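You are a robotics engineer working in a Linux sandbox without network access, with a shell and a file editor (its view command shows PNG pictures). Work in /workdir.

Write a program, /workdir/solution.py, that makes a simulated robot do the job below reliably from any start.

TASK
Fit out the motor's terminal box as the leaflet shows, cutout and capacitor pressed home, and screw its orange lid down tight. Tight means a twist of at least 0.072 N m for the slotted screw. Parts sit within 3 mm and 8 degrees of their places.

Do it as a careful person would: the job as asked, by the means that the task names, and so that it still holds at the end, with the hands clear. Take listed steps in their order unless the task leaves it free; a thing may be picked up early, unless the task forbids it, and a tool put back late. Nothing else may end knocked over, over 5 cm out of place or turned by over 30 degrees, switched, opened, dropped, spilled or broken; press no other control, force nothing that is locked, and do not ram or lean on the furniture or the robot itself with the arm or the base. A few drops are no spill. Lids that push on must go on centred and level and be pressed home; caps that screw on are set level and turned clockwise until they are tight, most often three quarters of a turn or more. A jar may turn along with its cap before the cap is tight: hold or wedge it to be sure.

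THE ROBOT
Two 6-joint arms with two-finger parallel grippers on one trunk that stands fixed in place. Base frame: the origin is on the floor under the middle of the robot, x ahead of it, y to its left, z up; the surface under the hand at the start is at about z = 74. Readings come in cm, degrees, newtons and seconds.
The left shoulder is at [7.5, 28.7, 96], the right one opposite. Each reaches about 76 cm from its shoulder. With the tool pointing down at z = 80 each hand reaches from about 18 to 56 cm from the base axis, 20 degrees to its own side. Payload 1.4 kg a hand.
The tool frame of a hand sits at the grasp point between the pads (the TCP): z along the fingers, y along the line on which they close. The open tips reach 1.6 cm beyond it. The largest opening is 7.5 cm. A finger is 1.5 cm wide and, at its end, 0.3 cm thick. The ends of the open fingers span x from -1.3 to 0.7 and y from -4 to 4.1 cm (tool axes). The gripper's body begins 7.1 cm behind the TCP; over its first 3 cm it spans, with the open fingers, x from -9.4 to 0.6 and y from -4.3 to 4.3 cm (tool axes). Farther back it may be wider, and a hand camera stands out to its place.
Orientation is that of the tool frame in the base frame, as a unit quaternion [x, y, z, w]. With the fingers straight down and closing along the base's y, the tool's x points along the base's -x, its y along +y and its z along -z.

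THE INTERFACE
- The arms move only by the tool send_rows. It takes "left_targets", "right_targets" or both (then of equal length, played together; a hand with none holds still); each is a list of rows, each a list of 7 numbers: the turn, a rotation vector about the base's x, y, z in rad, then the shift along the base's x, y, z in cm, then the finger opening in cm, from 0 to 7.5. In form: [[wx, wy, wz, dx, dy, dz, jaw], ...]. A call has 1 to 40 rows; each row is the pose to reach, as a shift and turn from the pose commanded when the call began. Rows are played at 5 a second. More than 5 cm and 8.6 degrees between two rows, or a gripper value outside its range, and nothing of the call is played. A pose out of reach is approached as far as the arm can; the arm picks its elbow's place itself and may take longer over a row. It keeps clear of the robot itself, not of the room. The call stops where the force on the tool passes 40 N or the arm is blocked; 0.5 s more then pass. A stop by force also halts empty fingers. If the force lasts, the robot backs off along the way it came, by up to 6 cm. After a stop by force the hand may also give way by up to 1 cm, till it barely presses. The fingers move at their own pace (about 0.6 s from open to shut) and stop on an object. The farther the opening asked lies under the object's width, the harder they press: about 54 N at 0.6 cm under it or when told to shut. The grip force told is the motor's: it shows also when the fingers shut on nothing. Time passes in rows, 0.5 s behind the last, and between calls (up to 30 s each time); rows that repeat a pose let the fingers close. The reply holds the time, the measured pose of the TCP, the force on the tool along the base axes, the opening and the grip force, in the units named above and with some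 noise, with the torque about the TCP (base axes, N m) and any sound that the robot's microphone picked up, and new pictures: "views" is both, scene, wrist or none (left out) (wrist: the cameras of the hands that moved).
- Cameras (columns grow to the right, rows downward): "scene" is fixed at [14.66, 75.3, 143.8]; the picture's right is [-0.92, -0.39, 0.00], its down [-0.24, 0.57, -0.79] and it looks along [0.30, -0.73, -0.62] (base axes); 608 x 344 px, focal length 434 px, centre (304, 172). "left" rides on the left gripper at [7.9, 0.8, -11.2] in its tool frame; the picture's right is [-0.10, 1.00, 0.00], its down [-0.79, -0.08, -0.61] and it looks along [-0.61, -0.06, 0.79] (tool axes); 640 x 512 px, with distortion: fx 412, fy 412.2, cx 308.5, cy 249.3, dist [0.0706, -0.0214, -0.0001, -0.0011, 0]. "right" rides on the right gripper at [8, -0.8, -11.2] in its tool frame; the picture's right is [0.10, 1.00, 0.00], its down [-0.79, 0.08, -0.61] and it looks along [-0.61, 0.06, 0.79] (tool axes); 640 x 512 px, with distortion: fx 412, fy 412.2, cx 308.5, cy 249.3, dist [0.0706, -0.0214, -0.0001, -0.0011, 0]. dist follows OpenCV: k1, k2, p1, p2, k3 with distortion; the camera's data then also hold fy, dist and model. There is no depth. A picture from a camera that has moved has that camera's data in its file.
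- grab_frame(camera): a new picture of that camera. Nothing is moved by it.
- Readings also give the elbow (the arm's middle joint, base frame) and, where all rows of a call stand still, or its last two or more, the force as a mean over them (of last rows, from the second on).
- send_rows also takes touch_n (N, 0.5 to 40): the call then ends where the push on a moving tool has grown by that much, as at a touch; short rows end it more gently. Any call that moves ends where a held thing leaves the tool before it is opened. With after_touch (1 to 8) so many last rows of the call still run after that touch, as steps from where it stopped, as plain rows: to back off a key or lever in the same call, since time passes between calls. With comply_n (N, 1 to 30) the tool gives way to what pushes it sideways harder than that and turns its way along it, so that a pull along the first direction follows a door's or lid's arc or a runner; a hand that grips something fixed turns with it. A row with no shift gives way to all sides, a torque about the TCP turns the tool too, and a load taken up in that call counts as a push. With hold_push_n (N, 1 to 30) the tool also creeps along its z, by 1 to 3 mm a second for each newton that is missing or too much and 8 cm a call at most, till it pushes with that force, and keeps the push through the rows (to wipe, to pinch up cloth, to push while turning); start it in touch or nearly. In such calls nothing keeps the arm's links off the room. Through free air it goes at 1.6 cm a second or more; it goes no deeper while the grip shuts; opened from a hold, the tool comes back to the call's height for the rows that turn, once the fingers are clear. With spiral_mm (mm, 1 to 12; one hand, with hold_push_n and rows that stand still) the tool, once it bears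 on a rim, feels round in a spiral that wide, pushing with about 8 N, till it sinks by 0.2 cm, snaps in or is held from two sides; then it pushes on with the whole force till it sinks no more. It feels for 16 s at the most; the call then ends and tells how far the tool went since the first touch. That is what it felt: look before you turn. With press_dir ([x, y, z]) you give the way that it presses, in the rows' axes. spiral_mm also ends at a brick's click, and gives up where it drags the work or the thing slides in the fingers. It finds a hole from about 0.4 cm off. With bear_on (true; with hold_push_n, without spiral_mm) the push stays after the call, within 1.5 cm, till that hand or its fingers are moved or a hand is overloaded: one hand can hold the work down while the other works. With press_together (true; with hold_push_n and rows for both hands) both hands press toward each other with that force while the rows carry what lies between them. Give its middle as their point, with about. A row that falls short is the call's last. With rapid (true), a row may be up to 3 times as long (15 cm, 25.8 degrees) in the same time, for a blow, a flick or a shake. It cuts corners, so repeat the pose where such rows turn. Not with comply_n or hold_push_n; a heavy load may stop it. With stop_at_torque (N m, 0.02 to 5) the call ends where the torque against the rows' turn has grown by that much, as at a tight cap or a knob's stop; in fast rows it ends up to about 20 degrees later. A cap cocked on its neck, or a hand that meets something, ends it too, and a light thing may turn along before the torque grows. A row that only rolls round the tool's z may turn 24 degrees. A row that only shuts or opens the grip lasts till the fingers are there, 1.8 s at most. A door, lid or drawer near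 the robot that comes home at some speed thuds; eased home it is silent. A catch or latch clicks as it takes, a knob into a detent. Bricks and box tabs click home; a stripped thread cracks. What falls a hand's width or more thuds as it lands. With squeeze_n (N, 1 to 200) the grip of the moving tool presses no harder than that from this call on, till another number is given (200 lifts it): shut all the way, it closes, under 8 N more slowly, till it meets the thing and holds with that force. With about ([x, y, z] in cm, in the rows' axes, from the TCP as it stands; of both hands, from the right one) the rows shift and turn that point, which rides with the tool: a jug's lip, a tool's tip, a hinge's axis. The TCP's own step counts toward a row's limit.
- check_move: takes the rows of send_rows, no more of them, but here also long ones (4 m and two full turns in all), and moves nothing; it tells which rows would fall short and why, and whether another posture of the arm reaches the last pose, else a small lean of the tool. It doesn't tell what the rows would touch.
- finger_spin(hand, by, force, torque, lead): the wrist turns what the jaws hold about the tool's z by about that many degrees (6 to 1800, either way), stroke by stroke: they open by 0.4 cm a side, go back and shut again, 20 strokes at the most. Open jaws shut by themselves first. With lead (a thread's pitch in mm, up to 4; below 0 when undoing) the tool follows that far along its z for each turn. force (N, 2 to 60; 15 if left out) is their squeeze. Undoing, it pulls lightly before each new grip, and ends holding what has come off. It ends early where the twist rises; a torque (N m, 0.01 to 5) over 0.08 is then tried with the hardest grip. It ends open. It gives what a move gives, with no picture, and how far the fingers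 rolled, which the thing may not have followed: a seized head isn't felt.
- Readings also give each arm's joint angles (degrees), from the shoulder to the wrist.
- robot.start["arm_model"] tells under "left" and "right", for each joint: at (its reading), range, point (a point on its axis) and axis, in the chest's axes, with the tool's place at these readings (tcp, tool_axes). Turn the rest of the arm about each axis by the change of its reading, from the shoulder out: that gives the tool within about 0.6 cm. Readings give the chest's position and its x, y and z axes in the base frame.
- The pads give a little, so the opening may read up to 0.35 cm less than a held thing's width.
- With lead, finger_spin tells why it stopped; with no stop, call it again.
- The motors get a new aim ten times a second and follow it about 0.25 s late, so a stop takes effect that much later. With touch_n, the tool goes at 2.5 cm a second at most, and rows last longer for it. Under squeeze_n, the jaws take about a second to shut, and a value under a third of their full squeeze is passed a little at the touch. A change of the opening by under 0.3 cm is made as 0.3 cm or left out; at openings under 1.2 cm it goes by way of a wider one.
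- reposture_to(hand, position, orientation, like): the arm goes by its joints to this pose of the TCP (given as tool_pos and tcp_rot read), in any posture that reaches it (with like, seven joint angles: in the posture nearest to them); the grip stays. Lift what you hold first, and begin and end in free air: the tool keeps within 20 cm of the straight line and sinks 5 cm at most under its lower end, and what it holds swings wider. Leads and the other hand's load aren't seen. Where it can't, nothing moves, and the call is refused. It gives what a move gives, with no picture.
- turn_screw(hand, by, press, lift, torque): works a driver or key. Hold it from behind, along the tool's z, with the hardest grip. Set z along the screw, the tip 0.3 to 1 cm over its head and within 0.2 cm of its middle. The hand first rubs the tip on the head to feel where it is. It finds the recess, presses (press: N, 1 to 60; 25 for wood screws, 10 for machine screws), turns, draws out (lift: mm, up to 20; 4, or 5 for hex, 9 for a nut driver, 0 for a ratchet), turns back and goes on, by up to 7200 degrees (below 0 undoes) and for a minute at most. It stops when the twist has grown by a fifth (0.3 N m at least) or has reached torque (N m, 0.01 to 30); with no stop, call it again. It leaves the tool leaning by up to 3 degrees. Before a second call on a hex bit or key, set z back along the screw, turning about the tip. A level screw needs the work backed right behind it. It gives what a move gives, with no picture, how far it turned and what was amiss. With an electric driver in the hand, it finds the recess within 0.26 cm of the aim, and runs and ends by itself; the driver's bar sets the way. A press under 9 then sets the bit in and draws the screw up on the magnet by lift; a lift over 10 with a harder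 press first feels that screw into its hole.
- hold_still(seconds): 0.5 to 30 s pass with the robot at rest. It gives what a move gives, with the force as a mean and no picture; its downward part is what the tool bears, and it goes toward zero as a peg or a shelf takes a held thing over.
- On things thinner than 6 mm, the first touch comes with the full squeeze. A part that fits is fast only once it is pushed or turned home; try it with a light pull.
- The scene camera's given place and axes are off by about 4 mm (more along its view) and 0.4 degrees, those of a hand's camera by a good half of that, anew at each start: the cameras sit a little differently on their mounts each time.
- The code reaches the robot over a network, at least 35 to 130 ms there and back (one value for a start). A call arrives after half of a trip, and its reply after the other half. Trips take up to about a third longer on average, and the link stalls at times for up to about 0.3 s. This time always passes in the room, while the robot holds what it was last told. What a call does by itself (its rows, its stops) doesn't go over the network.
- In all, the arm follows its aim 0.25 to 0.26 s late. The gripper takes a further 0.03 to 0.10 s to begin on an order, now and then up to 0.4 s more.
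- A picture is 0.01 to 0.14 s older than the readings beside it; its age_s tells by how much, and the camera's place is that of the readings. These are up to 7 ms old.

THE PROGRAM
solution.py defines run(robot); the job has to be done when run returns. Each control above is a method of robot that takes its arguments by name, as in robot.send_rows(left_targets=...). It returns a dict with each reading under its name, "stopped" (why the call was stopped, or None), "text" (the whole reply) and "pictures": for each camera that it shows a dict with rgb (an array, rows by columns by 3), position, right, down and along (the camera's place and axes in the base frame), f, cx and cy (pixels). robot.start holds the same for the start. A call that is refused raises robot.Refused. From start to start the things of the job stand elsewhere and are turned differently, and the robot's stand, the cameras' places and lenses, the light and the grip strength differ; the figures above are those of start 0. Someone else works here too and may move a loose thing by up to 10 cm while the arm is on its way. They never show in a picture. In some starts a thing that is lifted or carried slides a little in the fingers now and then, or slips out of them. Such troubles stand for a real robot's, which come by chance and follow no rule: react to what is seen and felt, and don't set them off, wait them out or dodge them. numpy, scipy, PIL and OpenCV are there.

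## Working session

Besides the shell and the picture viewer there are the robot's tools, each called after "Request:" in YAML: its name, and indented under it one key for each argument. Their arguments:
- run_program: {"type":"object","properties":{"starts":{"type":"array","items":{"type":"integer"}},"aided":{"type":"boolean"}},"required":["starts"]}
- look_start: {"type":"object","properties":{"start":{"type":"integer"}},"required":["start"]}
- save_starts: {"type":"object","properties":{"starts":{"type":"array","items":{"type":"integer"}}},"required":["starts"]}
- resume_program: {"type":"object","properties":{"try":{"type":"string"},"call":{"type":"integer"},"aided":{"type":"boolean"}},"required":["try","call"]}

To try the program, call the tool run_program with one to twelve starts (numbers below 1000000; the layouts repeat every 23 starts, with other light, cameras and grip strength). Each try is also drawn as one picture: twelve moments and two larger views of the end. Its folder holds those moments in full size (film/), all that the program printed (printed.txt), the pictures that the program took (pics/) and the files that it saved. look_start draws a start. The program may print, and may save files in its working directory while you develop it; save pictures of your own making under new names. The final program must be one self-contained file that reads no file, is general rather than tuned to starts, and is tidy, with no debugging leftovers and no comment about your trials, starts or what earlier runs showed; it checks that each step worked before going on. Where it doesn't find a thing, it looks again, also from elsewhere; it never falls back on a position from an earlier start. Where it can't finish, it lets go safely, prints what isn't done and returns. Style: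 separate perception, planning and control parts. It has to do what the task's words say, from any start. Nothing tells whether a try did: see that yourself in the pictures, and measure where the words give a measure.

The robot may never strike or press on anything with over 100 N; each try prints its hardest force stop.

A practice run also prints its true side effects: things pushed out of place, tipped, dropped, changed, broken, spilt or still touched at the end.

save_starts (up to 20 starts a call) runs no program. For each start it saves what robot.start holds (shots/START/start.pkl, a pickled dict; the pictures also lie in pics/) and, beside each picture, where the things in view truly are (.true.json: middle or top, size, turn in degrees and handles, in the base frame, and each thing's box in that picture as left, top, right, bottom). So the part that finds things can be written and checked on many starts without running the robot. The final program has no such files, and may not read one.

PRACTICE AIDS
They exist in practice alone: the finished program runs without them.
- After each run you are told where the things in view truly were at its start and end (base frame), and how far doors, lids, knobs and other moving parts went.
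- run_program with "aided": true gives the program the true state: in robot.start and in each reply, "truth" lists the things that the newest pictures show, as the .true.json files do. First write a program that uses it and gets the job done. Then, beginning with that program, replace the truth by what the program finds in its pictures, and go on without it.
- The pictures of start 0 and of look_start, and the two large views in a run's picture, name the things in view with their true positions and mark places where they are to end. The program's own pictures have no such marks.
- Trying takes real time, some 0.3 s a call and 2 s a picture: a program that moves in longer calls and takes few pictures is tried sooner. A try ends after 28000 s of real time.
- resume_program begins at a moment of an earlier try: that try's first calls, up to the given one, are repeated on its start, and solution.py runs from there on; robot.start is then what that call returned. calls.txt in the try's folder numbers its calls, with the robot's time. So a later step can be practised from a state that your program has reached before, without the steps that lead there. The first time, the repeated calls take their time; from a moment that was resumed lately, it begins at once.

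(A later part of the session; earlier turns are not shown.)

```bash
cd /workdir; ls; wc -l src/*.py dev/*.py; cat src/10_geometry.py src/20_shapes.py src/25_parts.py
```

```text
dev
pics
runs
shots
solution.py
src
start0
tmp
tools
   176 src/10_geometry.py
   172 src/20_shapes.py
    44 src/25_parts.py
   195 src/30_vision.py
   134 src/35_finding.py
   382 src/40_planning.py
   112 src/50_control.py
   132 src/60_job.py
    37 dev/akin.py
    25 dev/boxobs.py
    21 dev/caldbg.py
    73 dev/edge.py
    34 dev/errfit.py
    20 dev/errfit2.py
    70 dev/ex.py
    47 dev/exp1.py
    24 dev/exp10.py
    45 dev/exp2.py
    33 dev/exp3.py
    31 dev/exp4.py
    23 dev/exp5.py
    25 dev/exp6.py
    23 dev/exp7.py
    24 dev/exp8.py
    23 dev/exp9.py
    70 dev/fingerfit.py
    40 dev/fitbox.py
    27 dev/fric.py
    45 dev/harness.py
    40 dev/kin.py
    15 dev/lib.py
    76 dev/measure.py
    15 dev/mounts.py
    41 dev/plantest.py
    13 dev/run1.py
    16 dev/s6.py
    30 dev/vis0.py
  2353 total
import copy
import functools

import cv2
import numpy as np
from scipy import ndimage
from scipy.optimize import least_squares
from scipy.spatial import ConvexHull
from scipy.spatial.transform import Rotation

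# ======================================================================================
# Geometry. Lengths are in cm; poses are 4 x 4 matrices.
# ======================================================================================

HANDS = ("left", "right")
DOWN = np.diag([-1.0, 1.0, -1.0])
X, Y, Z = np.eye(3)
TABLE_Z = 74.0


def axis_turn(axis, angle):
    """Rotation matrices about a coordinate axis, for an angle or an array of them (rad)."""
    angle = np.asarray(angle, float)
    out = np.zeros(angle.shape + (3, 3))
    i, j = (axis + 1) % 3, (axis + 2) % 3
    out[..., axis, axis] = 1
    out[..., i, i] = out[..., j, j] = np.cos(angle)
    out[..., j, i] = np.sin(angle)
    out[..., i, j] = -np.sin(angle)
    return out


def rx(degrees):
    return axis_turn(0, np.radians(degrees))


def ry(degrees):
    return axis_turn(1, np.radians(degrees))


def rz(degrees):
    return axis_turn(2, np.radians(degrees))


def exp_rot(vector):
    return cv2.Rodrigues(np.asarray(vector, float))[0]


def log_rot(matrix):
    return Rotation.from_matrix(matrix).as_rotvec()


def frame(rot=np.eye(3), pos=(0, 0, 0)):
    rot, pos = np.asarray(rot, float), np.asarray(pos, float)
    out = np.zeros(np.broadcast_shapes(rot.shape[:-2], pos.shape[:-1]) + (4, 4))
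    out[..., :3, :3] = rot
    out[..., :3, 3] = pos
    out[..., 3, 3] = 1
    return out


def shift(x=0.0, y=0.0, z=0.0):
    return frame(pos=(x, y, z))


def inverse(pose):
    rot = np.swapaxes(pose[..., :3, :3], -1, -2)
    return frame(rot, -(rot @ pose[..., :3, 3:])[..., 0])


def apply(pose, points):
    return np.asarray(points, float) @ np.swapaxes(pose[..., :3, :3], -1, -2) + pose[..., None, :3, 3]


def twist(pose):
    """A pose as six numbers: its rotation vector, then its position."""
    return np.r_[log_rot(pose[:3, :3]), pose[:3, 3]]


def from_twist(values):
    return frame(exp_rot(values[:3]), values[3:6])


def angle_between(pose_a, pose_b):
    cosine = (np.sum(pose_a[..., :3, :3] * pose_b[..., :3, :3], axis=(-1, -2)) - 1) / 2
    return np.degrees(np.arccos(np.clip(cosine, -1, 1)))


def heading(vector):
    return np.degrees(np.arctan2(vector[1], vector[0]))


def wrap(degrees, period=360.0):
    return (degrees + period / 2) % period - period / 2


def unit(vector):
    return vector / (np.linalg.norm(vector, axis=-1, keepdims=True) + 1e-12)


def first(items):
    return items[0]


def nearest_rotation(matrix):
    u, _, vt = np.linalg.svd(matrix)
    return u @ vt


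# ======================================================================================
# Kinematics of an arm. Joints: base turn, shoulder, elbow, wrist pitch, wrist yaw, roll.
# ======================================================================================

ARM_BASE = {"left": np.array([6.0, 30.0, 96.0]), "right": np.array([6.0, -30.0, 96.0])}
SHOULDER_OUT, UPPER_ARM, WRIST_LINK = 2.0, 26.4, 7.41
FOREARM = np.array([-6.0, 0.0, 24.5])
WRIST_TO_TCP = np.array([4.4, 0.0, 16.62])
JOINT_LOW = np.radians([-145.0, -80.0, 20.0, -88.0, -88.0, -118.0])
JOINT_HIGH = np.radians([145.0, 118.0, 175.0, 88.0, 88.0, 118.0])
JOINT_STIFFNESS = np.array([80.0, 80.0, 80.0, 10.0, 10.0, 10.0])


class Arm:
    """An arm's model: the readings' own, or one corrected by a shift of the base and offsets of the joints."""

    def __init__(self, name, base_shift=np.zeros(3), offsets=np.zeros(6)):
        self.name, self.base, self.offsets = name, ARM_BASE[name] + base_shift, offsets

    def chain(self, q):
        """The tool's pose, the joints' axes and a point on each, for one or many postures."""
        q = np.asarray(q, float)
        base = axis_turn(2, q[..., 0])
        shoulder = self.base + base[..., :, 0] * SHOULDER_OUT
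        elbow = shoulder + (base @ axis_turn(1, q[..., 1]))[..., :, 2] * UPPER_ARM
        pitch_joint = elbow + base @ axis_turn(1, q[..., 1] + q[..., 2]) @ FOREARM
        pitched = base @ axis_turn(1, q[..., 1] + q[..., 2] + q[..., 3] - np.pi)
        wrist = pitch_joint - pitched[..., :, 2] * WRIST_LINK
        yawed = pitched @ axis_turn(0, q[..., 4])
        rot = yawed @ axis_turn(2, q[..., 5]) @ DOWN
        side = base[..., :, 1]
        axes = np.stack([base[..., :, 2], side, side, side, pitched[..., :, 0], yawed[..., :, 2]], -2)
        points = np.stack([self.base + 0 * wrist, shoulder, elbow, pitch_joint, wrist, wrist], -2)
        return frame(rot, wrist + rot @ WRIST_TO_TCP), axes, points

    def forward(self, q):
        return self.chain(q)[0]

    def jacobian(self, q):
        """Rows: the tool's turn (rad), then the TCP's shift (cm), for each joint."""
        tool, axes, points = self.chain(q)
        return np.vstack([axes.T, np.cross(axes, tool[:3, 3] - points).T])

    def solve(self, tool):
        """Elbow-up joint angles for one or many tool poses; the elbow is straight where out of reach."""
        rot = tool[..., :3, :3]
        wrist = tool[..., :3, 3] - rot @ WRIST_TO_TCP - self.base
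        turn = np.arctan2(wrist[..., 1], wrist[..., 0])
        local = axis_turn(2, -turn) @ rot @ DOWN
        pitch = np.arctan2(local[..., 0, 2], local[..., 2, 2])
        out = np.hypot(wrist[..., 0], wrist[..., 1]) - SHOULDER_OUT + WRIST_LINK * np.sin(pitch)
        up = wrist[..., 2] + WRIST_LINK * np.cos(pitch)
        fore = np.linalg.norm(FOREARM)
        bend = np.arccos(np.clip((out**2 + up**2 - UPPER_ARM**2 - fore**2) / (2 * UPPER_ARM * fore), -1, 1))
        shoulder = np.arctan2(out, up) - np.arctan2(fore * np.sin(bend), UPPER_ARM + fore * np.cos(bend))
        elbow = bend + np.arctan2(-FOREARM[0], FOREARM[2])
        yaw = -np.arcsin(np.clip(local[..., 1, 2], -1, 1))
        roll = np.arctan2(local[..., 1, 0], local[..., 1, 1])
        return np.stack([turn, shoulder, elbow, pitch + np.pi - shoulder - elbow, yaw, roll], -1)

    def limits(self):
        return JOINT_LOW + np.maximum(self.offsets, 0), JOINT_HIGH + np.minimum(self.offsets, 0)

    def room(self, q):
        """Degrees left to the nearest joint limit; negative where the posture is impossible."""
        low, high = self.limits()
        return np.degrees(np.minimum(q - low, high - q).min(-1))


# ======================================================================================
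# Shapes of the things, as unions of convex solids with some sharp inner edges.
# ======================================================================================


def cuboid(x0, x1, y0, y1, z0, z1):
    return np.array([(x, y, z) for x in (x0, x1) for y in (y0, y1) for z in (z0, z1)], float)


def rod(axis, centre, *sections, sides=24):
    """A body of revolution about a coordinate axis; each section is (place along it, radius)."""
    angle = np.arange(sides) * 2 * np.pi / sides
    rings = [np.c_[np.full(sides, at), r * np.cos(angle), r * np.sin(angle)] for at, r in sections]
    return np.roll(np.vstack(rings), axis, axis=1) + centre


def line(a, b, spacing=0.35):
    """Samples of a straight edge; each row is a point and the edge's direction."""
    a, b = np.array(a, float), np.array(b, float)
    count = max(2, int(np.linalg.norm(b - a) / spacing))
    along = (np.arange(count)[:, None] + 0.5) / count
    return np.c_[a + along * (b - a), np.tile(unit(b - a), (count, 1))]


def outline(corners, spacing=0.35):
    return np.vstack([line(a, b, spacing) for a, b in zip(corners, np.roll(corners, -1, 0))])


def rectangle(x, y, z, half_x, half_y, spacing=0.35):
    signs = np.array([(-1, -1, 0), (1, -1, 0), (1, 1, 0), (-1, 1, 0)])
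    return outline(signs * (half_x, half_y, 0) + (x, y, z), spacing)


def cuboid_edges(half_x, half_y, z0, z1, spacing=0.2):
    posts = [line((i * half_x, j * half_y, z0), (i * half_x, j * half_y, z1), spacing) for i, j in CORNERS]
    return np.vstack(posts + [rectangle(0, 0, z, half_x, half_y, spacing) for z in (z0, z1)])


def circle(x, y, z, radius, count=10):
    angle = np.arange(count) * 2 * np.pi / count
    cos, sin = np.cos(angle), np.sin(angle)
    return np.c_[x + radius * cos, y + radius * sin, np.full(count, z), -sin, cos, 0 * cos]


class Shape:
    def __init__(self, solids, edges=(), spacing=0.15):
        self.solids = [np.asarray(s, float) for s in solids]
        self.faces = [np.unique(ConvexHull(s).equations.round(6), axis=0) for s in self.solids]
        self.edges = np.vstack(edges) if len(edges) else np.zeros((0, 6))
        self.points = np.vstack(self.solids)
        self.spacing = spacing

    def hides(self, points, eye, skin=0.03):
        """Which points (own frame) lie inside or behind this shape, seen from the eye."""
        ray = eye - points
        length = np.linalg.norm(ray, axis=1)
        ray = ray / length[:, None]
        hidden = np.zeros(len(points), bool)
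        for faces in self.faces:
            slope = ray @ faces[:, :3].T
            reach = -(points @ faces[:, :3].T + faces[:, 3] + skin) / np.where(slope == 0, 1e-12, slope)
            enter = np.where(slope < 0, reach, 0).max(1)
            hidden |= np.maximum(enter, 0) < np.minimum(np.where(slope >= 0, reach, np.inf).min(1), length)
        return hidden


CORNERS = ((-1, -1), (-1, 1), (1, -1), (1, 1))

# The box's frame: origin in the middle of the rim, y along the motor's shaft towards the fan, z up.
BOX_X, BOX_Y, BOX_WALL, BOX_HEIGHT, BOX_FLOOR = 5.2, 6.4, 0.3, 2.7, -2.1
RIM_Z = TABLE_Z + 14.6
HOLES = np.array([(4.3 * i, 5.5 * j, 0.0) for i, j in CORNERS])
NOTCH_HALF, NOTCH_DEPTH = 0.75, 1.6
SOCKET = np.array([-3.0, -2.7, -1.5])
PEGS = np.array([-3.0, 2.2, BOX_FLOOR])
CLIPS = np.array([0.8, 0.0, -1.9])


def box_shape():
    a, b, wall, low = BOX_X, BOX_Y, BOX_WALL, -BOX_HEIGHT
    solids = [
        cuboid(-a, a, -b, b, low, BOX_FLOOR),
        cuboid(-a, wall - a, -b, b, low, 0),
        cuboid(a - wall, a, -b, b, low, 0),
        cuboid(-a, a, b - wall, b, low, 0),
        cuboid(-a, -NOTCH_HALF, -b, wall - b, low, 0),
        cuboid(NOTCH_HALF, a, -b, wall - b, low, 0),
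        cuboid(-a, a, -b, wall - b, low, -NOTCH_DEPTH),
    ]
    edges = [line((-a, b, 0), (a, b, 0)), line((-3.8, b - wall, 0), (3.8, b - wall, 0))]
    edges += [rectangle(*SOCKET, 0.9, 1.1, 0.25)]
    for s in (-1, 1):
        edges += [line((s * a, -b, 0), (s * a, b, 0)), line((s * (a - wall), -5, 0), (s * (a - wall), 5, 0))]
        edges += [line((s * 1.2, -b, 0), (s * a, -b, 0)), line((s * 1.2, wall - b, 0), (s * 3.8, wall - b, 0))]
        edges += [circle(SOCKET[0], SOCKET[1] + s * 0.5, SOCKET[2], 0.2, 8)]
        for side in (1.0, 1.8):
            edges += [line((CLIPS[0] - 1.2, s * side, CLIPS[2]), (CLIPS[0] + 1.2, s * side, CLIPS[2]))]
    for x, y, _ in HOLES:
        edges += [circle(x, y, -0.05, 0.6, 14), circle(x, y, -0.05, 0.26)]
    return Shape(solids, edges, 0.4)


def motor_shape():
    barrel = rod(1, (0, 0, -8.3), (-9.6, 3.6), (-7, 5.7), (7, 5.7), (10, 5.0), sides=16)
    shaft = rod(1, (0, 0, -8.3), (-11.8, 0.8), (-9, 0.8), sides=8)
    return Shape([barrel, shaft, cuboid(-BOX_X, BOX_X, -BOX_Y, BOX_Y, -4, 0), cuboid(-6.5, 6.5, -4.5, 4.5, -14.6, -13.8)])


BOX, MOTOR = box_shape(), motor_shape()
PLATFORM = Shape([cuboid(-8, 17, -42, 42, 85.5, 89.5)])

# A finger in the tool's frame: z, then the x of its two edges and its thickness at that z.
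FINGER = np.array([(1.5, -0.52, 0.57, 0.25), (0.1, -1.85, 0.6, 0.49), (-1.3, -3.06, 0.6, 0.75), (-5.0, -5.7, 0.6, 2.3)])
FINGER_ROOT = np.array([FINGER[-1], (-7.1, -9.2, 0.7, 2.7)])
TIP_Z, FULL_OPENING = FINGER[0, 0], 7.5
CAMERA_MOUNT = {
    "left": frame(exp_rot(np.radians([-28.45, -31.37, 91.75])), (7.96, 0.81, -11.21)),
    "right": frame(exp_rot(np.radians([-30.59, -27.74, 81.07])), (7.96, -0.81, -11.21)),
}


def finger_shape(opening, sections=FINGER):
    def corners(side, z, back, front, thickness):
        return [(x, side * (opening / 2 + y), z) for x in (back, front) for y in (max(0, -0.03 * z), thickness)]

    pairs = list(zip(sections[:-1], sections[1:]))
    return Shape([corners(side, *a) + corners(side, *b) for side in (-1, 1) for a, b in pairs], spacing=0.12)


def brick(half_x, half_y, half_z):
    return cuboid(-half_x, half_x, -half_y, half_y, -half_z, half_z)


def block_shape():
    holes = [circle(0, y, 0.75, 0.25, 8) for y in (-0.8, 0.8)]
    return Shape([brick(0.8, 1.9, 0.75)], [cuboid_edges(0.78, 1.88, -0.73, 0.73, 0.15)] + holes, 0.12)


def cutout_shape():
    pins = [rod(2, (0, y, 0), (-1.22, 0.11), (-1.18, 0.145), (-0.68, 0.145), sides=12) for y in (-0.5, 0.5)]
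    return Shape([brick(0.8, 1.0, 0.68)] + pins, [cuboid_edges(0.78, 0.98, -0.66, 0.66, 0.12)], 0.1)


def grommet_shape():
    flanges = [cuboid(-1.05, 1.05, s * 0.2, s * 0.7, -0.94, 0.94) for s in (-1, 1)]
    core = [cuboid(-0.71, 0.71, -0.2, 0.2, -0.64, 0.94), rod(1, (0, 0, 0.15), (-0.8, 0.5), (0.8, 0.5))]
    half = np.array([(1.05, -0.7), (1.05, -0.2), (0.71, -0.2), (0.71, 0.2), (1.05, 0.2), (1.05, 0.7)])
    return Shape(flanges + core, [outline(np.c_[np.vstack([half, -half]), np.full(12, 0.94)], 0.1)], 0.1)


def capacitor_shape():
    return Shape([rod(1, (0, 0, 0), (-2.7, 1.35), (-2.6, 1.45), (2.55, 1.45), (2.7, 1.3), sides=48)], [], 0.12)


LID_PLATE, LID_TOP, LID_LIP, HOOD_X, HOOD_Y = 0.35, 3.0, 0.4, 2.85, 4.45


def lid_shape():
    hood = [cuboid(cut - HOOD_X, HOOD_X - cut, cut - HOOD_Y, HOOD_Y - cut, 0, LID_TOP - 0.09 + cut) for cut in (0, 0.09)]
    solids = [cuboid(-BOX_X, BOX_X, -BOX_Y, BOX_Y, 0, LID_PLATE), np.vstack(hood)]
    return Shape(solids, [circle(x, y, LID_PLATE, 0.29, 12) for x, y, _ in HOLES], 0.3)


HEAD_RADIUS, HEAD_HEIGHT, SHANK_RADIUS, SHANK_LENGTH = 0.46, 0.33, 0.25, 1.46


def screw_shape():
    head = rod(2, (0, 0, 0), (0, HEAD_RADIUS), (HEAD_HEIGHT - 0.05, HEAD_RADIUS), (HEAD_HEIGHT, HEAD_RADIUS - 0.05))
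    shank = rod(2, (0, 0, 0), (-SHANK_LENGTH, 0.19), (0.07 - SHANK_LENGTH, SHANK_RADIUS), (0, SHANK_RADIUS))
    return Shape([head, shank], [], 0.07)


# ======================================================================================
# The parts: how they rest, how they are held and where they belong in the box's frame.
# ======================================================================================

FLAT_RESTS = [np.eye(3), ry(90), rx(90), rx(180)]


class Part:
    """A hold is (closing axis, width, points of the part that may lie between the pads)."""

    def __init__(self, name, shape, rests, holds, pads, seat, turns=(0, 180), push=0.0, entry=0.0, feet=0.0):
        self.name, self.shape, self.holds, self.pads = name, shape, holds, pads
        self.rests = [frame(r, (0, 0, TABLE_Z + feet - (shape.points @ r[2]).min())) for r in rests]
        self.seats = [frame(rz(turn), seat) for turn in turns]
        self.push, self.entry = push, entry
        self.low, self.high = shape.points.min(0), shape.points.max(0)
        self.radius = np.linalg.norm(self.high - self.low) / 2

    def resting(self, rest, place, yaw):
        return frame(rz(yaw), (place[0], place[1], 0)) @ self.rests[rest]


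SMALL_PADS = [(-0.15, 0.75), (0.0, 1.05), (0.1, 1.3)]
BLOCK = Part("terminal block", block_shape(), FLAT_RESTS,
             [(Y, 3.8, [(0, 0, 0)]), (X, 1.6, [(0, 0, 0)]), (Z, 1.5, [(0, 0, 0)])],
             SMALL_PADS, PEGS + (0, 0, 0.75), push=10, entry=1.0)
CUTOUT = Part("thermal cutout", cutout_shape(), FLAT_RESTS,
              [(Y, 2.0, [(0, 0, 0.1)]), (X, 1.6, [(0, 0, 0.1)])],
              SMALL_PADS, SOCKET + (0, 0, 0.68), push=30, entry=0.54)
CAPACITOR = Part("capacitor", capacitor_shape(), [np.eye(3)],
                 [(X, 2.9, [(0, 0, 0)]), (Y, 6.2, [(0, -0.4, 0)])],
                 [(-0.1, 0.7), (0.0, 1.0)], CLIPS + (0, 0, 1.45), turns=(0,), push=30, entry=1.0)
GROMMET = Part("grommet", grommet_shape(), FLAT_RESTS,
               [(Y, 1.4, [(0, 0, 0.1)]), (X, 2.1, [(0, 0, 0.1)])],
               SMALL_PADS, (0, BOX_WALL / 2 - BOX_Y, -0.96), push=10, entry=1.9)
LID = Part("lid", lid_shape(), [np.eye(3)],
           [(X, 2 * HOOD_X, [(0, y, 1.9) for y in (0, -1.5, 1.5)])],
           [(-0.3, 0.5), (0.0, 1.0)], (0, 0, 0), push=3, entry=0.4, feet=LID_LIP)
SCREW = Part("screw", screw_shape(), [ry(81)],
             [(Y, 2 * HEAD_RADIUS, [(0, 0, HEAD_HEIGHT / 2)])],
             [(-0.1, 1.25), (0.15, 1.25)], (0, 0, 0), turns=range(0, 360, 10), push=2, entry=1.0)
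FITTINGS = (BLOCK, CUTOUT, CAPACITOR, GROMMET)
```

```bash
cd /workdir; cat src/30_vision.py src/35_finding.py
```

```text
# ======================================================================================
# Perception: pictures, and fitting shapes to them.
# ======================================================================================


class View:
    """A picture with the camera's pose in the base frame and a mask of what the own hand hides."""

    def __init__(self, picture):
        self.rgb = np.ascontiguousarray(picture["rgb"])
        self.size = np.array(self.rgb.shape[1::-1])
        self.focal = np.array([picture["f"], picture.get("fy", picture["f"])], float)
        self.centre = np.array([picture["cx"], picture["cy"]], float)
        self.dist = np.array(picture.get("dist", np.zeros(5)), float)
        axes = np.array([picture["right"], picture["down"], picture["along"]], float).T
        self.pose = frame(nearest_rotation(axes), picture["position"])
        self.blind = np.zeros(self.rgb.shape[:2], bool)

    @property
    @functools.lru_cache(maxsize=3)
    def image(self):
        return cv2.GaussianBlur(self.rgb.astype(np.float32), (0, 0), 0.7)

    def lens(self, local):
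        """Pixels of points given in the camera's frame."""
        xy = np.clip(local[..., :2] / np.maximum(local[..., 2:], 0.5), -1.6, 1.6)
        x, y = xy[..., 0], xy[..., 1]
        k1, k2, p1, p2, k3 = self.dist
        r2 = x * x + y * y
        radial = 1 + r2 * (k1 + r2 * (k2 + r2 * k3))
        bent = [x * radial + 2 * p1 * x * y + p2 * (r2 + 2 * x * x), y * radial + p1 * (r2 + 2 * y * y) + 2 * p2 * x * y]
        return np.stack(bent, -1) * self.focal + self.centre

    def project(self, points, pose=np.eye(4)):
        return self.lens(apply(inverse(self.pose) @ pose, points))

    def rays(self, pixels):
        pixels = np.asarray(pixels, float).reshape(-1, 2)
        local = np.c_[(pixels - self.centre) / self.focal, np.ones(len(pixels))]
        for _ in range(5):
            local[:, :2] += (pixels - self.lens(local)) / self.focal
        return unit(local @ self.pose[:3, :3].T)

    def on_level(self, pixels, z):
        rays = self.rays(pixels)
        return self.pose[:3, 3] + rays * (z - self.pose[2, 3]) / np.minimum(rays[:, 2:], -1e-3)

    def inside(self, pixels, border=3):
        return np.all((pixels > border) & (pixels < self.size - 1 - border), axis=-1)

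    def lookup(self, mask, pixels):
        at = np.clip(np.round(pixels).astype(int), 0, self.size - 1)
        return mask[at[..., 1], at[..., 0]]

    def sees(self, pixels, border=3):
        return self.inside(pixels, border) & ~self.lookup(self.blind, pixels)

    def paint(self, shape, pose, grow=0):
        """The mask that a shape covers."""
        mask = np.zeros(self.rgb.shape[:2], np.uint8)
        for solid in shape.solids:
            fill_hull(mask, self.project(solid, pose))
        return grown(mask, grow)


def fill_hull(mask, pixels):
    hull = cv2.convexHull(pixels.astype(np.float32))
    cv2.fillConvexPoly(mask, np.round(hull * 16).astype(np.int32), 1, shift=4)


def grown(mask, pixels):
    """A mask widened by so many pixels, or narrowed if the number is negative."""
    if pixels == 0:
        return mask > 0
    disc = cv2.getStructuringElement(cv2.MORPH_ELLIPSE, (2 * abs(pixels) + 1,) * 2)
    return (cv2.dilate if pixels > 0 else cv2.erode)(mask.astype(np.uint8), disc) > 0


def sample(image, pixels):
    at = np.asarray(pixels, np.float32)
    return cv2.remap(image, at[..., 0], at[..., 1], cv2.INTER_LINEAR, borderMode=cv2.BORDER_REPLICATE)


def silhouette(view, shape, pose):
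    """Samples of the shape's outer contour, directed so that their normals point outwards."""
    hulls, samples = [], []
    for solid in shape.solids:
        flat = view.project(solid, pose)
        order = cv2.convexHull(flat.astype(np.float32), returnPoints=False).ravel()
        hulls.append(flat[order])
        loop = solid[np.r_[order, order[0]]]
        steps = np.diff(loop, axis=0)
        ends = np.r_[0, np.cumsum(np.linalg.norm(steps, axis=1))]
        at = np.arange(shape.spacing / 2, ends[-1], shape.spacing)
        side = np.searchsorted(ends, at) - 1
        along = unit(steps[side])
        samples.append(np.c_[loop[side] + along * (at - ends[side])[:, None], along])
    samples = np.vstack(samples)
    pixels, normals = pixels_and_normals(view, samples, pose)
    probe = pixels + 1.5 * normals
    free = np.ones(len(samples), bool)
    for hull in hulls:
        steps = np.roll(hull, -1, 0) - hull
        offset = probe[:, None] - hull
        free &= (steps[:, 0] * offset[..., 1] - steps[:, 1] * offset[..., 0]).min(1) < 0
    return samples[free]


def pixels_and_normals(view, samples, pose):
    pixels = view.project(samples[:, :3], pose)
    along = unit(view.project(samples[:, :3] + 0.01 * samples[:, 3:], pose) - pixels)
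    return pixels, along[:, ::-1] * (1, -1)


def find_edges(image, pixels, normals, reach):
    """Offset and strength of the best edge on each normal: any in a colour image, a falling one in a map."""
    steps = np.arange(-reach - 1.5, reach + 1.51, 0.5)
    across = pixels[:, None] + steps[None, :, None] * normals[:, None]
    along = (normals[:, ::-1] * (1, -1))[:, None]
    values = sum(sample(image, across + k * along) for k in (-1, 0, 1)) / 3
    change = values[:, :-2] - values[:, 2:]
    slope = np.linalg.norm(change, axis=2) if image.ndim == 3 else 255 * change
    steps = steps[1:-1]
    peak = (slope[:, 1:-1] >= slope[:, :-2]) & (slope[:, 1:-1] > slope[:, 2:])
    merit = np.where(peak, np.sqrt(np.clip(slope[:, 1:-1], 0, 60)) * np.exp(-((steps[1:-1] / reach) ** 2)), 0)
    best, row = merit.argmax(1) + 1, np.arange(len(pixels))
    before, at, after = slope[row, best - 1], slope[row, best], slope[row, best + 1]
    fine = np.clip(0.5 * (before - after) / np.minimum(before - 2 * at + after, -1e-6), -1, 1)
    return steps[best] + 0.5 * fine, np.where(merit.max(1) > 0, at, 0)


class Fit:
    """A shape's pose, with what the picture told about it (an information matrix in the shape's axes)."""

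    def __init__(self, pose, information=np.zeros((6, 6)), share=0.0, count=0):
        self.pose, self.information, self.share, self.count = pose, information, share, count


def belief(turn, place):
    """An information matrix from uncertainties about three axes (degrees) and along them (cm)."""
    return np.diag(1 / np.r_[np.radians(np.broadcast_to(turn, 3)), np.broadcast_to(place, 3)] ** 2)


def fit_shape(view, shape, pose, prior, reaches, region=None, covered=None, anchor=None):
    """Moves a shape till its edges lie on the picture's, or its contour on that of a region map."""
    anchor = pose if anchor is None else anchor
    image = view.image if region is None else region
    result = Fit(pose)
    for reach in reaches:
        samples = silhouette(view, shape, pose)
        if region is None and len(shape.edges):
            eye = (inverse(pose) @ view.pose)[:3, 3]
            inner = shape.edges[~shape.hides(shape.edges[:, :3], eye)]
            samples = np.vstack([samples, inner])
        pixels, normals = pixels_and_normals(view, samples, pose)
        usable = view.sees(pixels)
        if covered is not None:
            usable &= ~view.lookup(covered, pixels)
        if usable.sum() < 8:
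            return Fit(pose)
        points, pixels, normals = samples[usable, :3], pixels[usable], normals[usable]
        offset, strength = find_edges(image, pixels, normals, reach)
        found, scale = pixels + offset[:, None] * normals, max(0.5, reach / 4)
        for _ in range(4):
            now = view.project(points, pose)
            miss = np.sum((found - now) * normals, 1)
            nudged = [view.project(points, pose @ from_twist(step)) for step in 1e-3 * np.eye(6)]
            slope = np.stack([np.sum((n - now) * normals, 1) for n in nudged], 1) * 1e3
            weight = (strength > 5) * np.minimum(strength / 15, 1) / (1 + (miss / scale) ** 2) / (2 * scale) ** 2
            information = slope.T @ (slope * weight[:, None])
            pull = slope.T @ (weight * miss) - prior @ twist(inverse(anchor) @ pose)
            pose = pose @ from_twist(np.linalg.solve(information + prior, pull))
        good = (strength > 5) & (np.abs(miss) < 2 * scale)
        result = Fit(pose, information, good.mean(), int(good.sum()))
    return result


def redness(view):
    """A soft map of the box's red and the lid's orange."""
    red, green, blue = np.moveaxis(view.image, 2, 0)
    return np.clip(((red - (green + blue) / 2) / (red + 15) - 0.33) / 0.12, 0, 1)


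def best_shift(view, shape, pose, region, reach):
    """The pose moved across the line of sight to where the shape covers the region best."""
    step, pad = 3, reach // 3
    vote = np.where(view.blind, 0, 2 * region - 1).astype(np.float32)[::step, ::step]
    mask = view.paint(shape, pose)[::step, ::step].astype(np.float32)
    score = cv2.matchTemplate(np.pad(vote, pad), mask, cv2.TM_CCORR)
    move = (np.array(cv2.minMaxLoc(score)[3]) - pad) * step
    here = view.project(pose[None, :3, 3])
    before, after = view.rays(np.vstack([here, here + move]))
    return frame(pose[:3, :3], pose[:3, 3] + (after - before) * np.linalg.norm(pose[:3, 3] - view.pose[:3, 3]))


# ======================================================================================
# Perception: calibrating the arms, and finding the box and the parts.
# ======================================================================================

BODY_ROW = 368
ARM_SPREAD = np.r_[np.radians([0.6, 0.6, 0.6, 3.0, 3.0, 3.0]), 0.3, 0.3, 0.2]


def find_mount(views):
    """Where the camera truly sits on its hand, from the outline of the open fingers in several pictures."""
    view = copy.copy(views[0])
    view.pose, view.blind = CAMERA_MOUNT[view.hand], np.zeros_like(view.blind)
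    view.blind[330:] = True
    brightest = np.sort([v.image.mean(2) for v in views], axis=0)[-2:].mean(0)
    darkness = (-np.log(brightest + 12) / 4).astype(np.float32)
    fit = fit_shape(view, finger_shape(FULL_OPENING), np.eye(4), belief(0.15, 0.3), (16, 12, 8, 5, 3, 2, 2), darkness)
    return inverse(fit.pose) @ view.pose if fit.share > 0.6 else view.pose


def locate_box(view, guess, reach=60, covered=None):
    red = redness(view)
    if reach > 16:
        guess = best_shift(view, BOX, guess, red, reach)
    rough = fit_shape(view, BOX, guess, belief(3, 2), (16, 10, 6, 4), red, covered)
    return fit_shape(view, BOX, rough.pose, belief(3, 2), (4, 3, 2, 2), covered=covered)


def socket_whiteness(view, box):
    """How much less red the picture is at the white socket than at the place opposite to it."""
    places = SOCKET + [(x, y, 0) for x in (-0.5, 0.5) for y in (-0.6, 0, 0.6)]
    pixels = np.array([view.project(places * (side, side, 1), box) for side in (1, -1)])
    blue = np.where(view.sees(pixels), sample(view.image, pixels)[..., 2], 0).mean(1)
    return (blue[0] - blue[1]) / (blue.sum() + 30)


def search_box(view):
    """The score and the pose of the best match of the box anywhere in a picture, but for a half turn."""
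    red, green, blue = np.moveaxis(view.image, 2, 0)
    orange = (green - blue) / np.maximum(red - blue, 1)
    region = redness(view) * np.clip((0.3 - orange) / 0.06, 0, 1) * ~view.blind
    vote = np.where(view.blind, 0, 2 * region - 1).astype(np.float32)
    count, labels, stats, centres = cv2.connectedComponentsWithStats(grown(grown(region > 0.5, 3), -3).astype(np.uint8))
    best = (0.0, None)
    for label in range(1, count):
        place = view.on_level(centres[label], RIM_Z - 1)[0] + Z
        scale = view.focal[0] / np.linalg.norm(place - view.pose[:3, 3])
        if 25 < stats[label, cv2.CC_STAT_AREA] / scale**2 < 400 and place[0] > 10 and np.hypot(*place[:2]) < 85:
            doubt = 2 * max(np.median(orange[labels == label]) - 0.15, 0)
            for yaw in range(0, 180, 10):
                score, pose = cover_score(view, BOX, frame(rz(yaw), place), vote, int(5 * scale))
                best = max(best, (score - doubt, pose), key=first)
    return best


def sight_box(view):
    """The box's fit in a picture that shows most of it; else None."""
    score, pose = search_box(view)
    if score < 0.4:
        return None
    fits = [locate_box(view, pose @ frame(rz(turn)), 0) for turn in (0, 180)]
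    fit = max(fits, key=lambda f: f.share + 0.3 * socket_whiteness(view, f.pose))
    return fit if fit.share > 0.6 and fit.count > 130 else None


def calibrate(sightings, box):
    """Both arms' models and the box's pose from sightings: (hand, joints read, box in the tool's frame, fit)."""
    ahead = Arm("left").solve(frame(DOWN, ARM_BASE["left"] + (30, 0, -10)))

    def corrected(name, values):
        plain = Arm(name)
        cancel = (plain.forward(ahead) - plain.forward(ahead + values[:6]))[:3, 3]
        return Arm(name, cancel + values[6:], values[:6])

    def unpack(values):
        arms = {name: corrected(name, v) for name, v in zip(HANDS, values[:18].reshape(2, 9))}
        return arms, box @ frame(rz(values[18]), (*values[19:], 0))

    floor = np.diag(np.r_[[0.003] * 3, [0.08] * 3] ** 2)
    weights = [np.linalg.cholesky(np.linalg.inv(4 * np.linalg.inv(s[3].information) + floor)).T for s in sightings]
    spread = np.r_[ARM_SPREAD, ARM_SPREAD, 20, 10, 10]

    def misses(values):
        arms, pose = unpack(values)
        seen = [arms[hand].forward(read + arms[hand].offsets) @ relative for hand, read, relative, _ in sightings]
        return np.array([w @ twist(inverse(s) @ pose) for w, s in zip(weights, seen)])

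    values, trust = np.zeros(len(spread)), np.ones((len(sightings), 1))
    for _ in range(4):
        values = least_squares(lambda v: np.r_[(trust * misses(v)).ravel(), v / spread], values, x_scale=spread).x
        miss = np.linalg.norm(misses(values), axis=1)
        trust = 1 / np.sqrt(1 + (miss[:, None] / 4) ** 4)
    return *unpack(values), miss


def turned_belief(rot, turn, place):
    """A belief given about other axes, for a thing that is turned by rot against these."""
    both = np.kron(np.eye(2), rot)
    return both.T @ belief(turn, place) @ both


def cover_score(view, shape, pose, region, reach):
    """How well the shape, moved by up to reach pixels, fills a region and no more; and the moved pose."""
    flat = view.project(shape.points, pose)
    ring = int(np.clip(np.sqrt(np.ptp(flat, axis=0).prod()) / 8, 2, 8))
    corner = np.floor(flat.min(0)).astype(int) - ring - 1
    size = np.ceil(flat.max(0)).astype(int) + ring + 2 - corner
    if size.max() > 600:
        return -1.0, pose
    mask = np.zeros(size[::-1], np.uint8)
    for solid in shape.solids:
        fill_hull(mask, view.project(solid, pose) - corner)
    template = 2 * mask.astype(np.float32) - grown(mask, ring)
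    offset = np.float32([[1, 0, reach - corner[0]], [0, 1, reach - corner[1]]])
    window = cv2.warpAffine(region, offset, tuple(int(s) for s in size + 2 * reach), flags=cv2.INTER_NEAREST)
    _, score, _, at = cv2.minMaxLoc(cv2.matchTemplate(window, template, cv2.TM_CCORR))
    here = view.project(pose[None, :3, 3])
    before, after = view.on_level(np.vstack([here, here + np.array(at) - reach]), pose[2, 3])
    return score / np.abs(template).sum(), frame(pose[:3, :3], pose[:3, 3] + after - before)


def match_part(view, part, poses, region, reach):
    """The best of some poses of a resting part, moved by up to reach cm and refined: (score, fit)."""
    vote = np.where(view.blind, 0, 2 * region - 1).astype(np.float32)
    pixels = int(reach * view.focal[0] / np.linalg.norm(poses[0][:3, 3] - view.pose[:3, 3])) + 1
    rough = sorted((cover_score(view, part.shape, pose, vote, pixels) for pose in poses), key=lambda s: -s[0])
    results = []
    for _, pose in rough[:3]:
        prior = turned_belief(pose[:3, :3], (0.7, 0.7, 15), (1, 1, 0.15))
        fit = fit_shape(view, part.shape, pose, prior, (6, 4, 3), region)
        fit = fit_shape(view, part.shape, fit.pose, prior, (3, 2, 2), anchor=pose)
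        results.append((cover_score(view, part.shape, fit.pose, vote, 1)[0], fit))
    return max(results, key=lambda r: r[0] + 0.3 * r[1].share)
```

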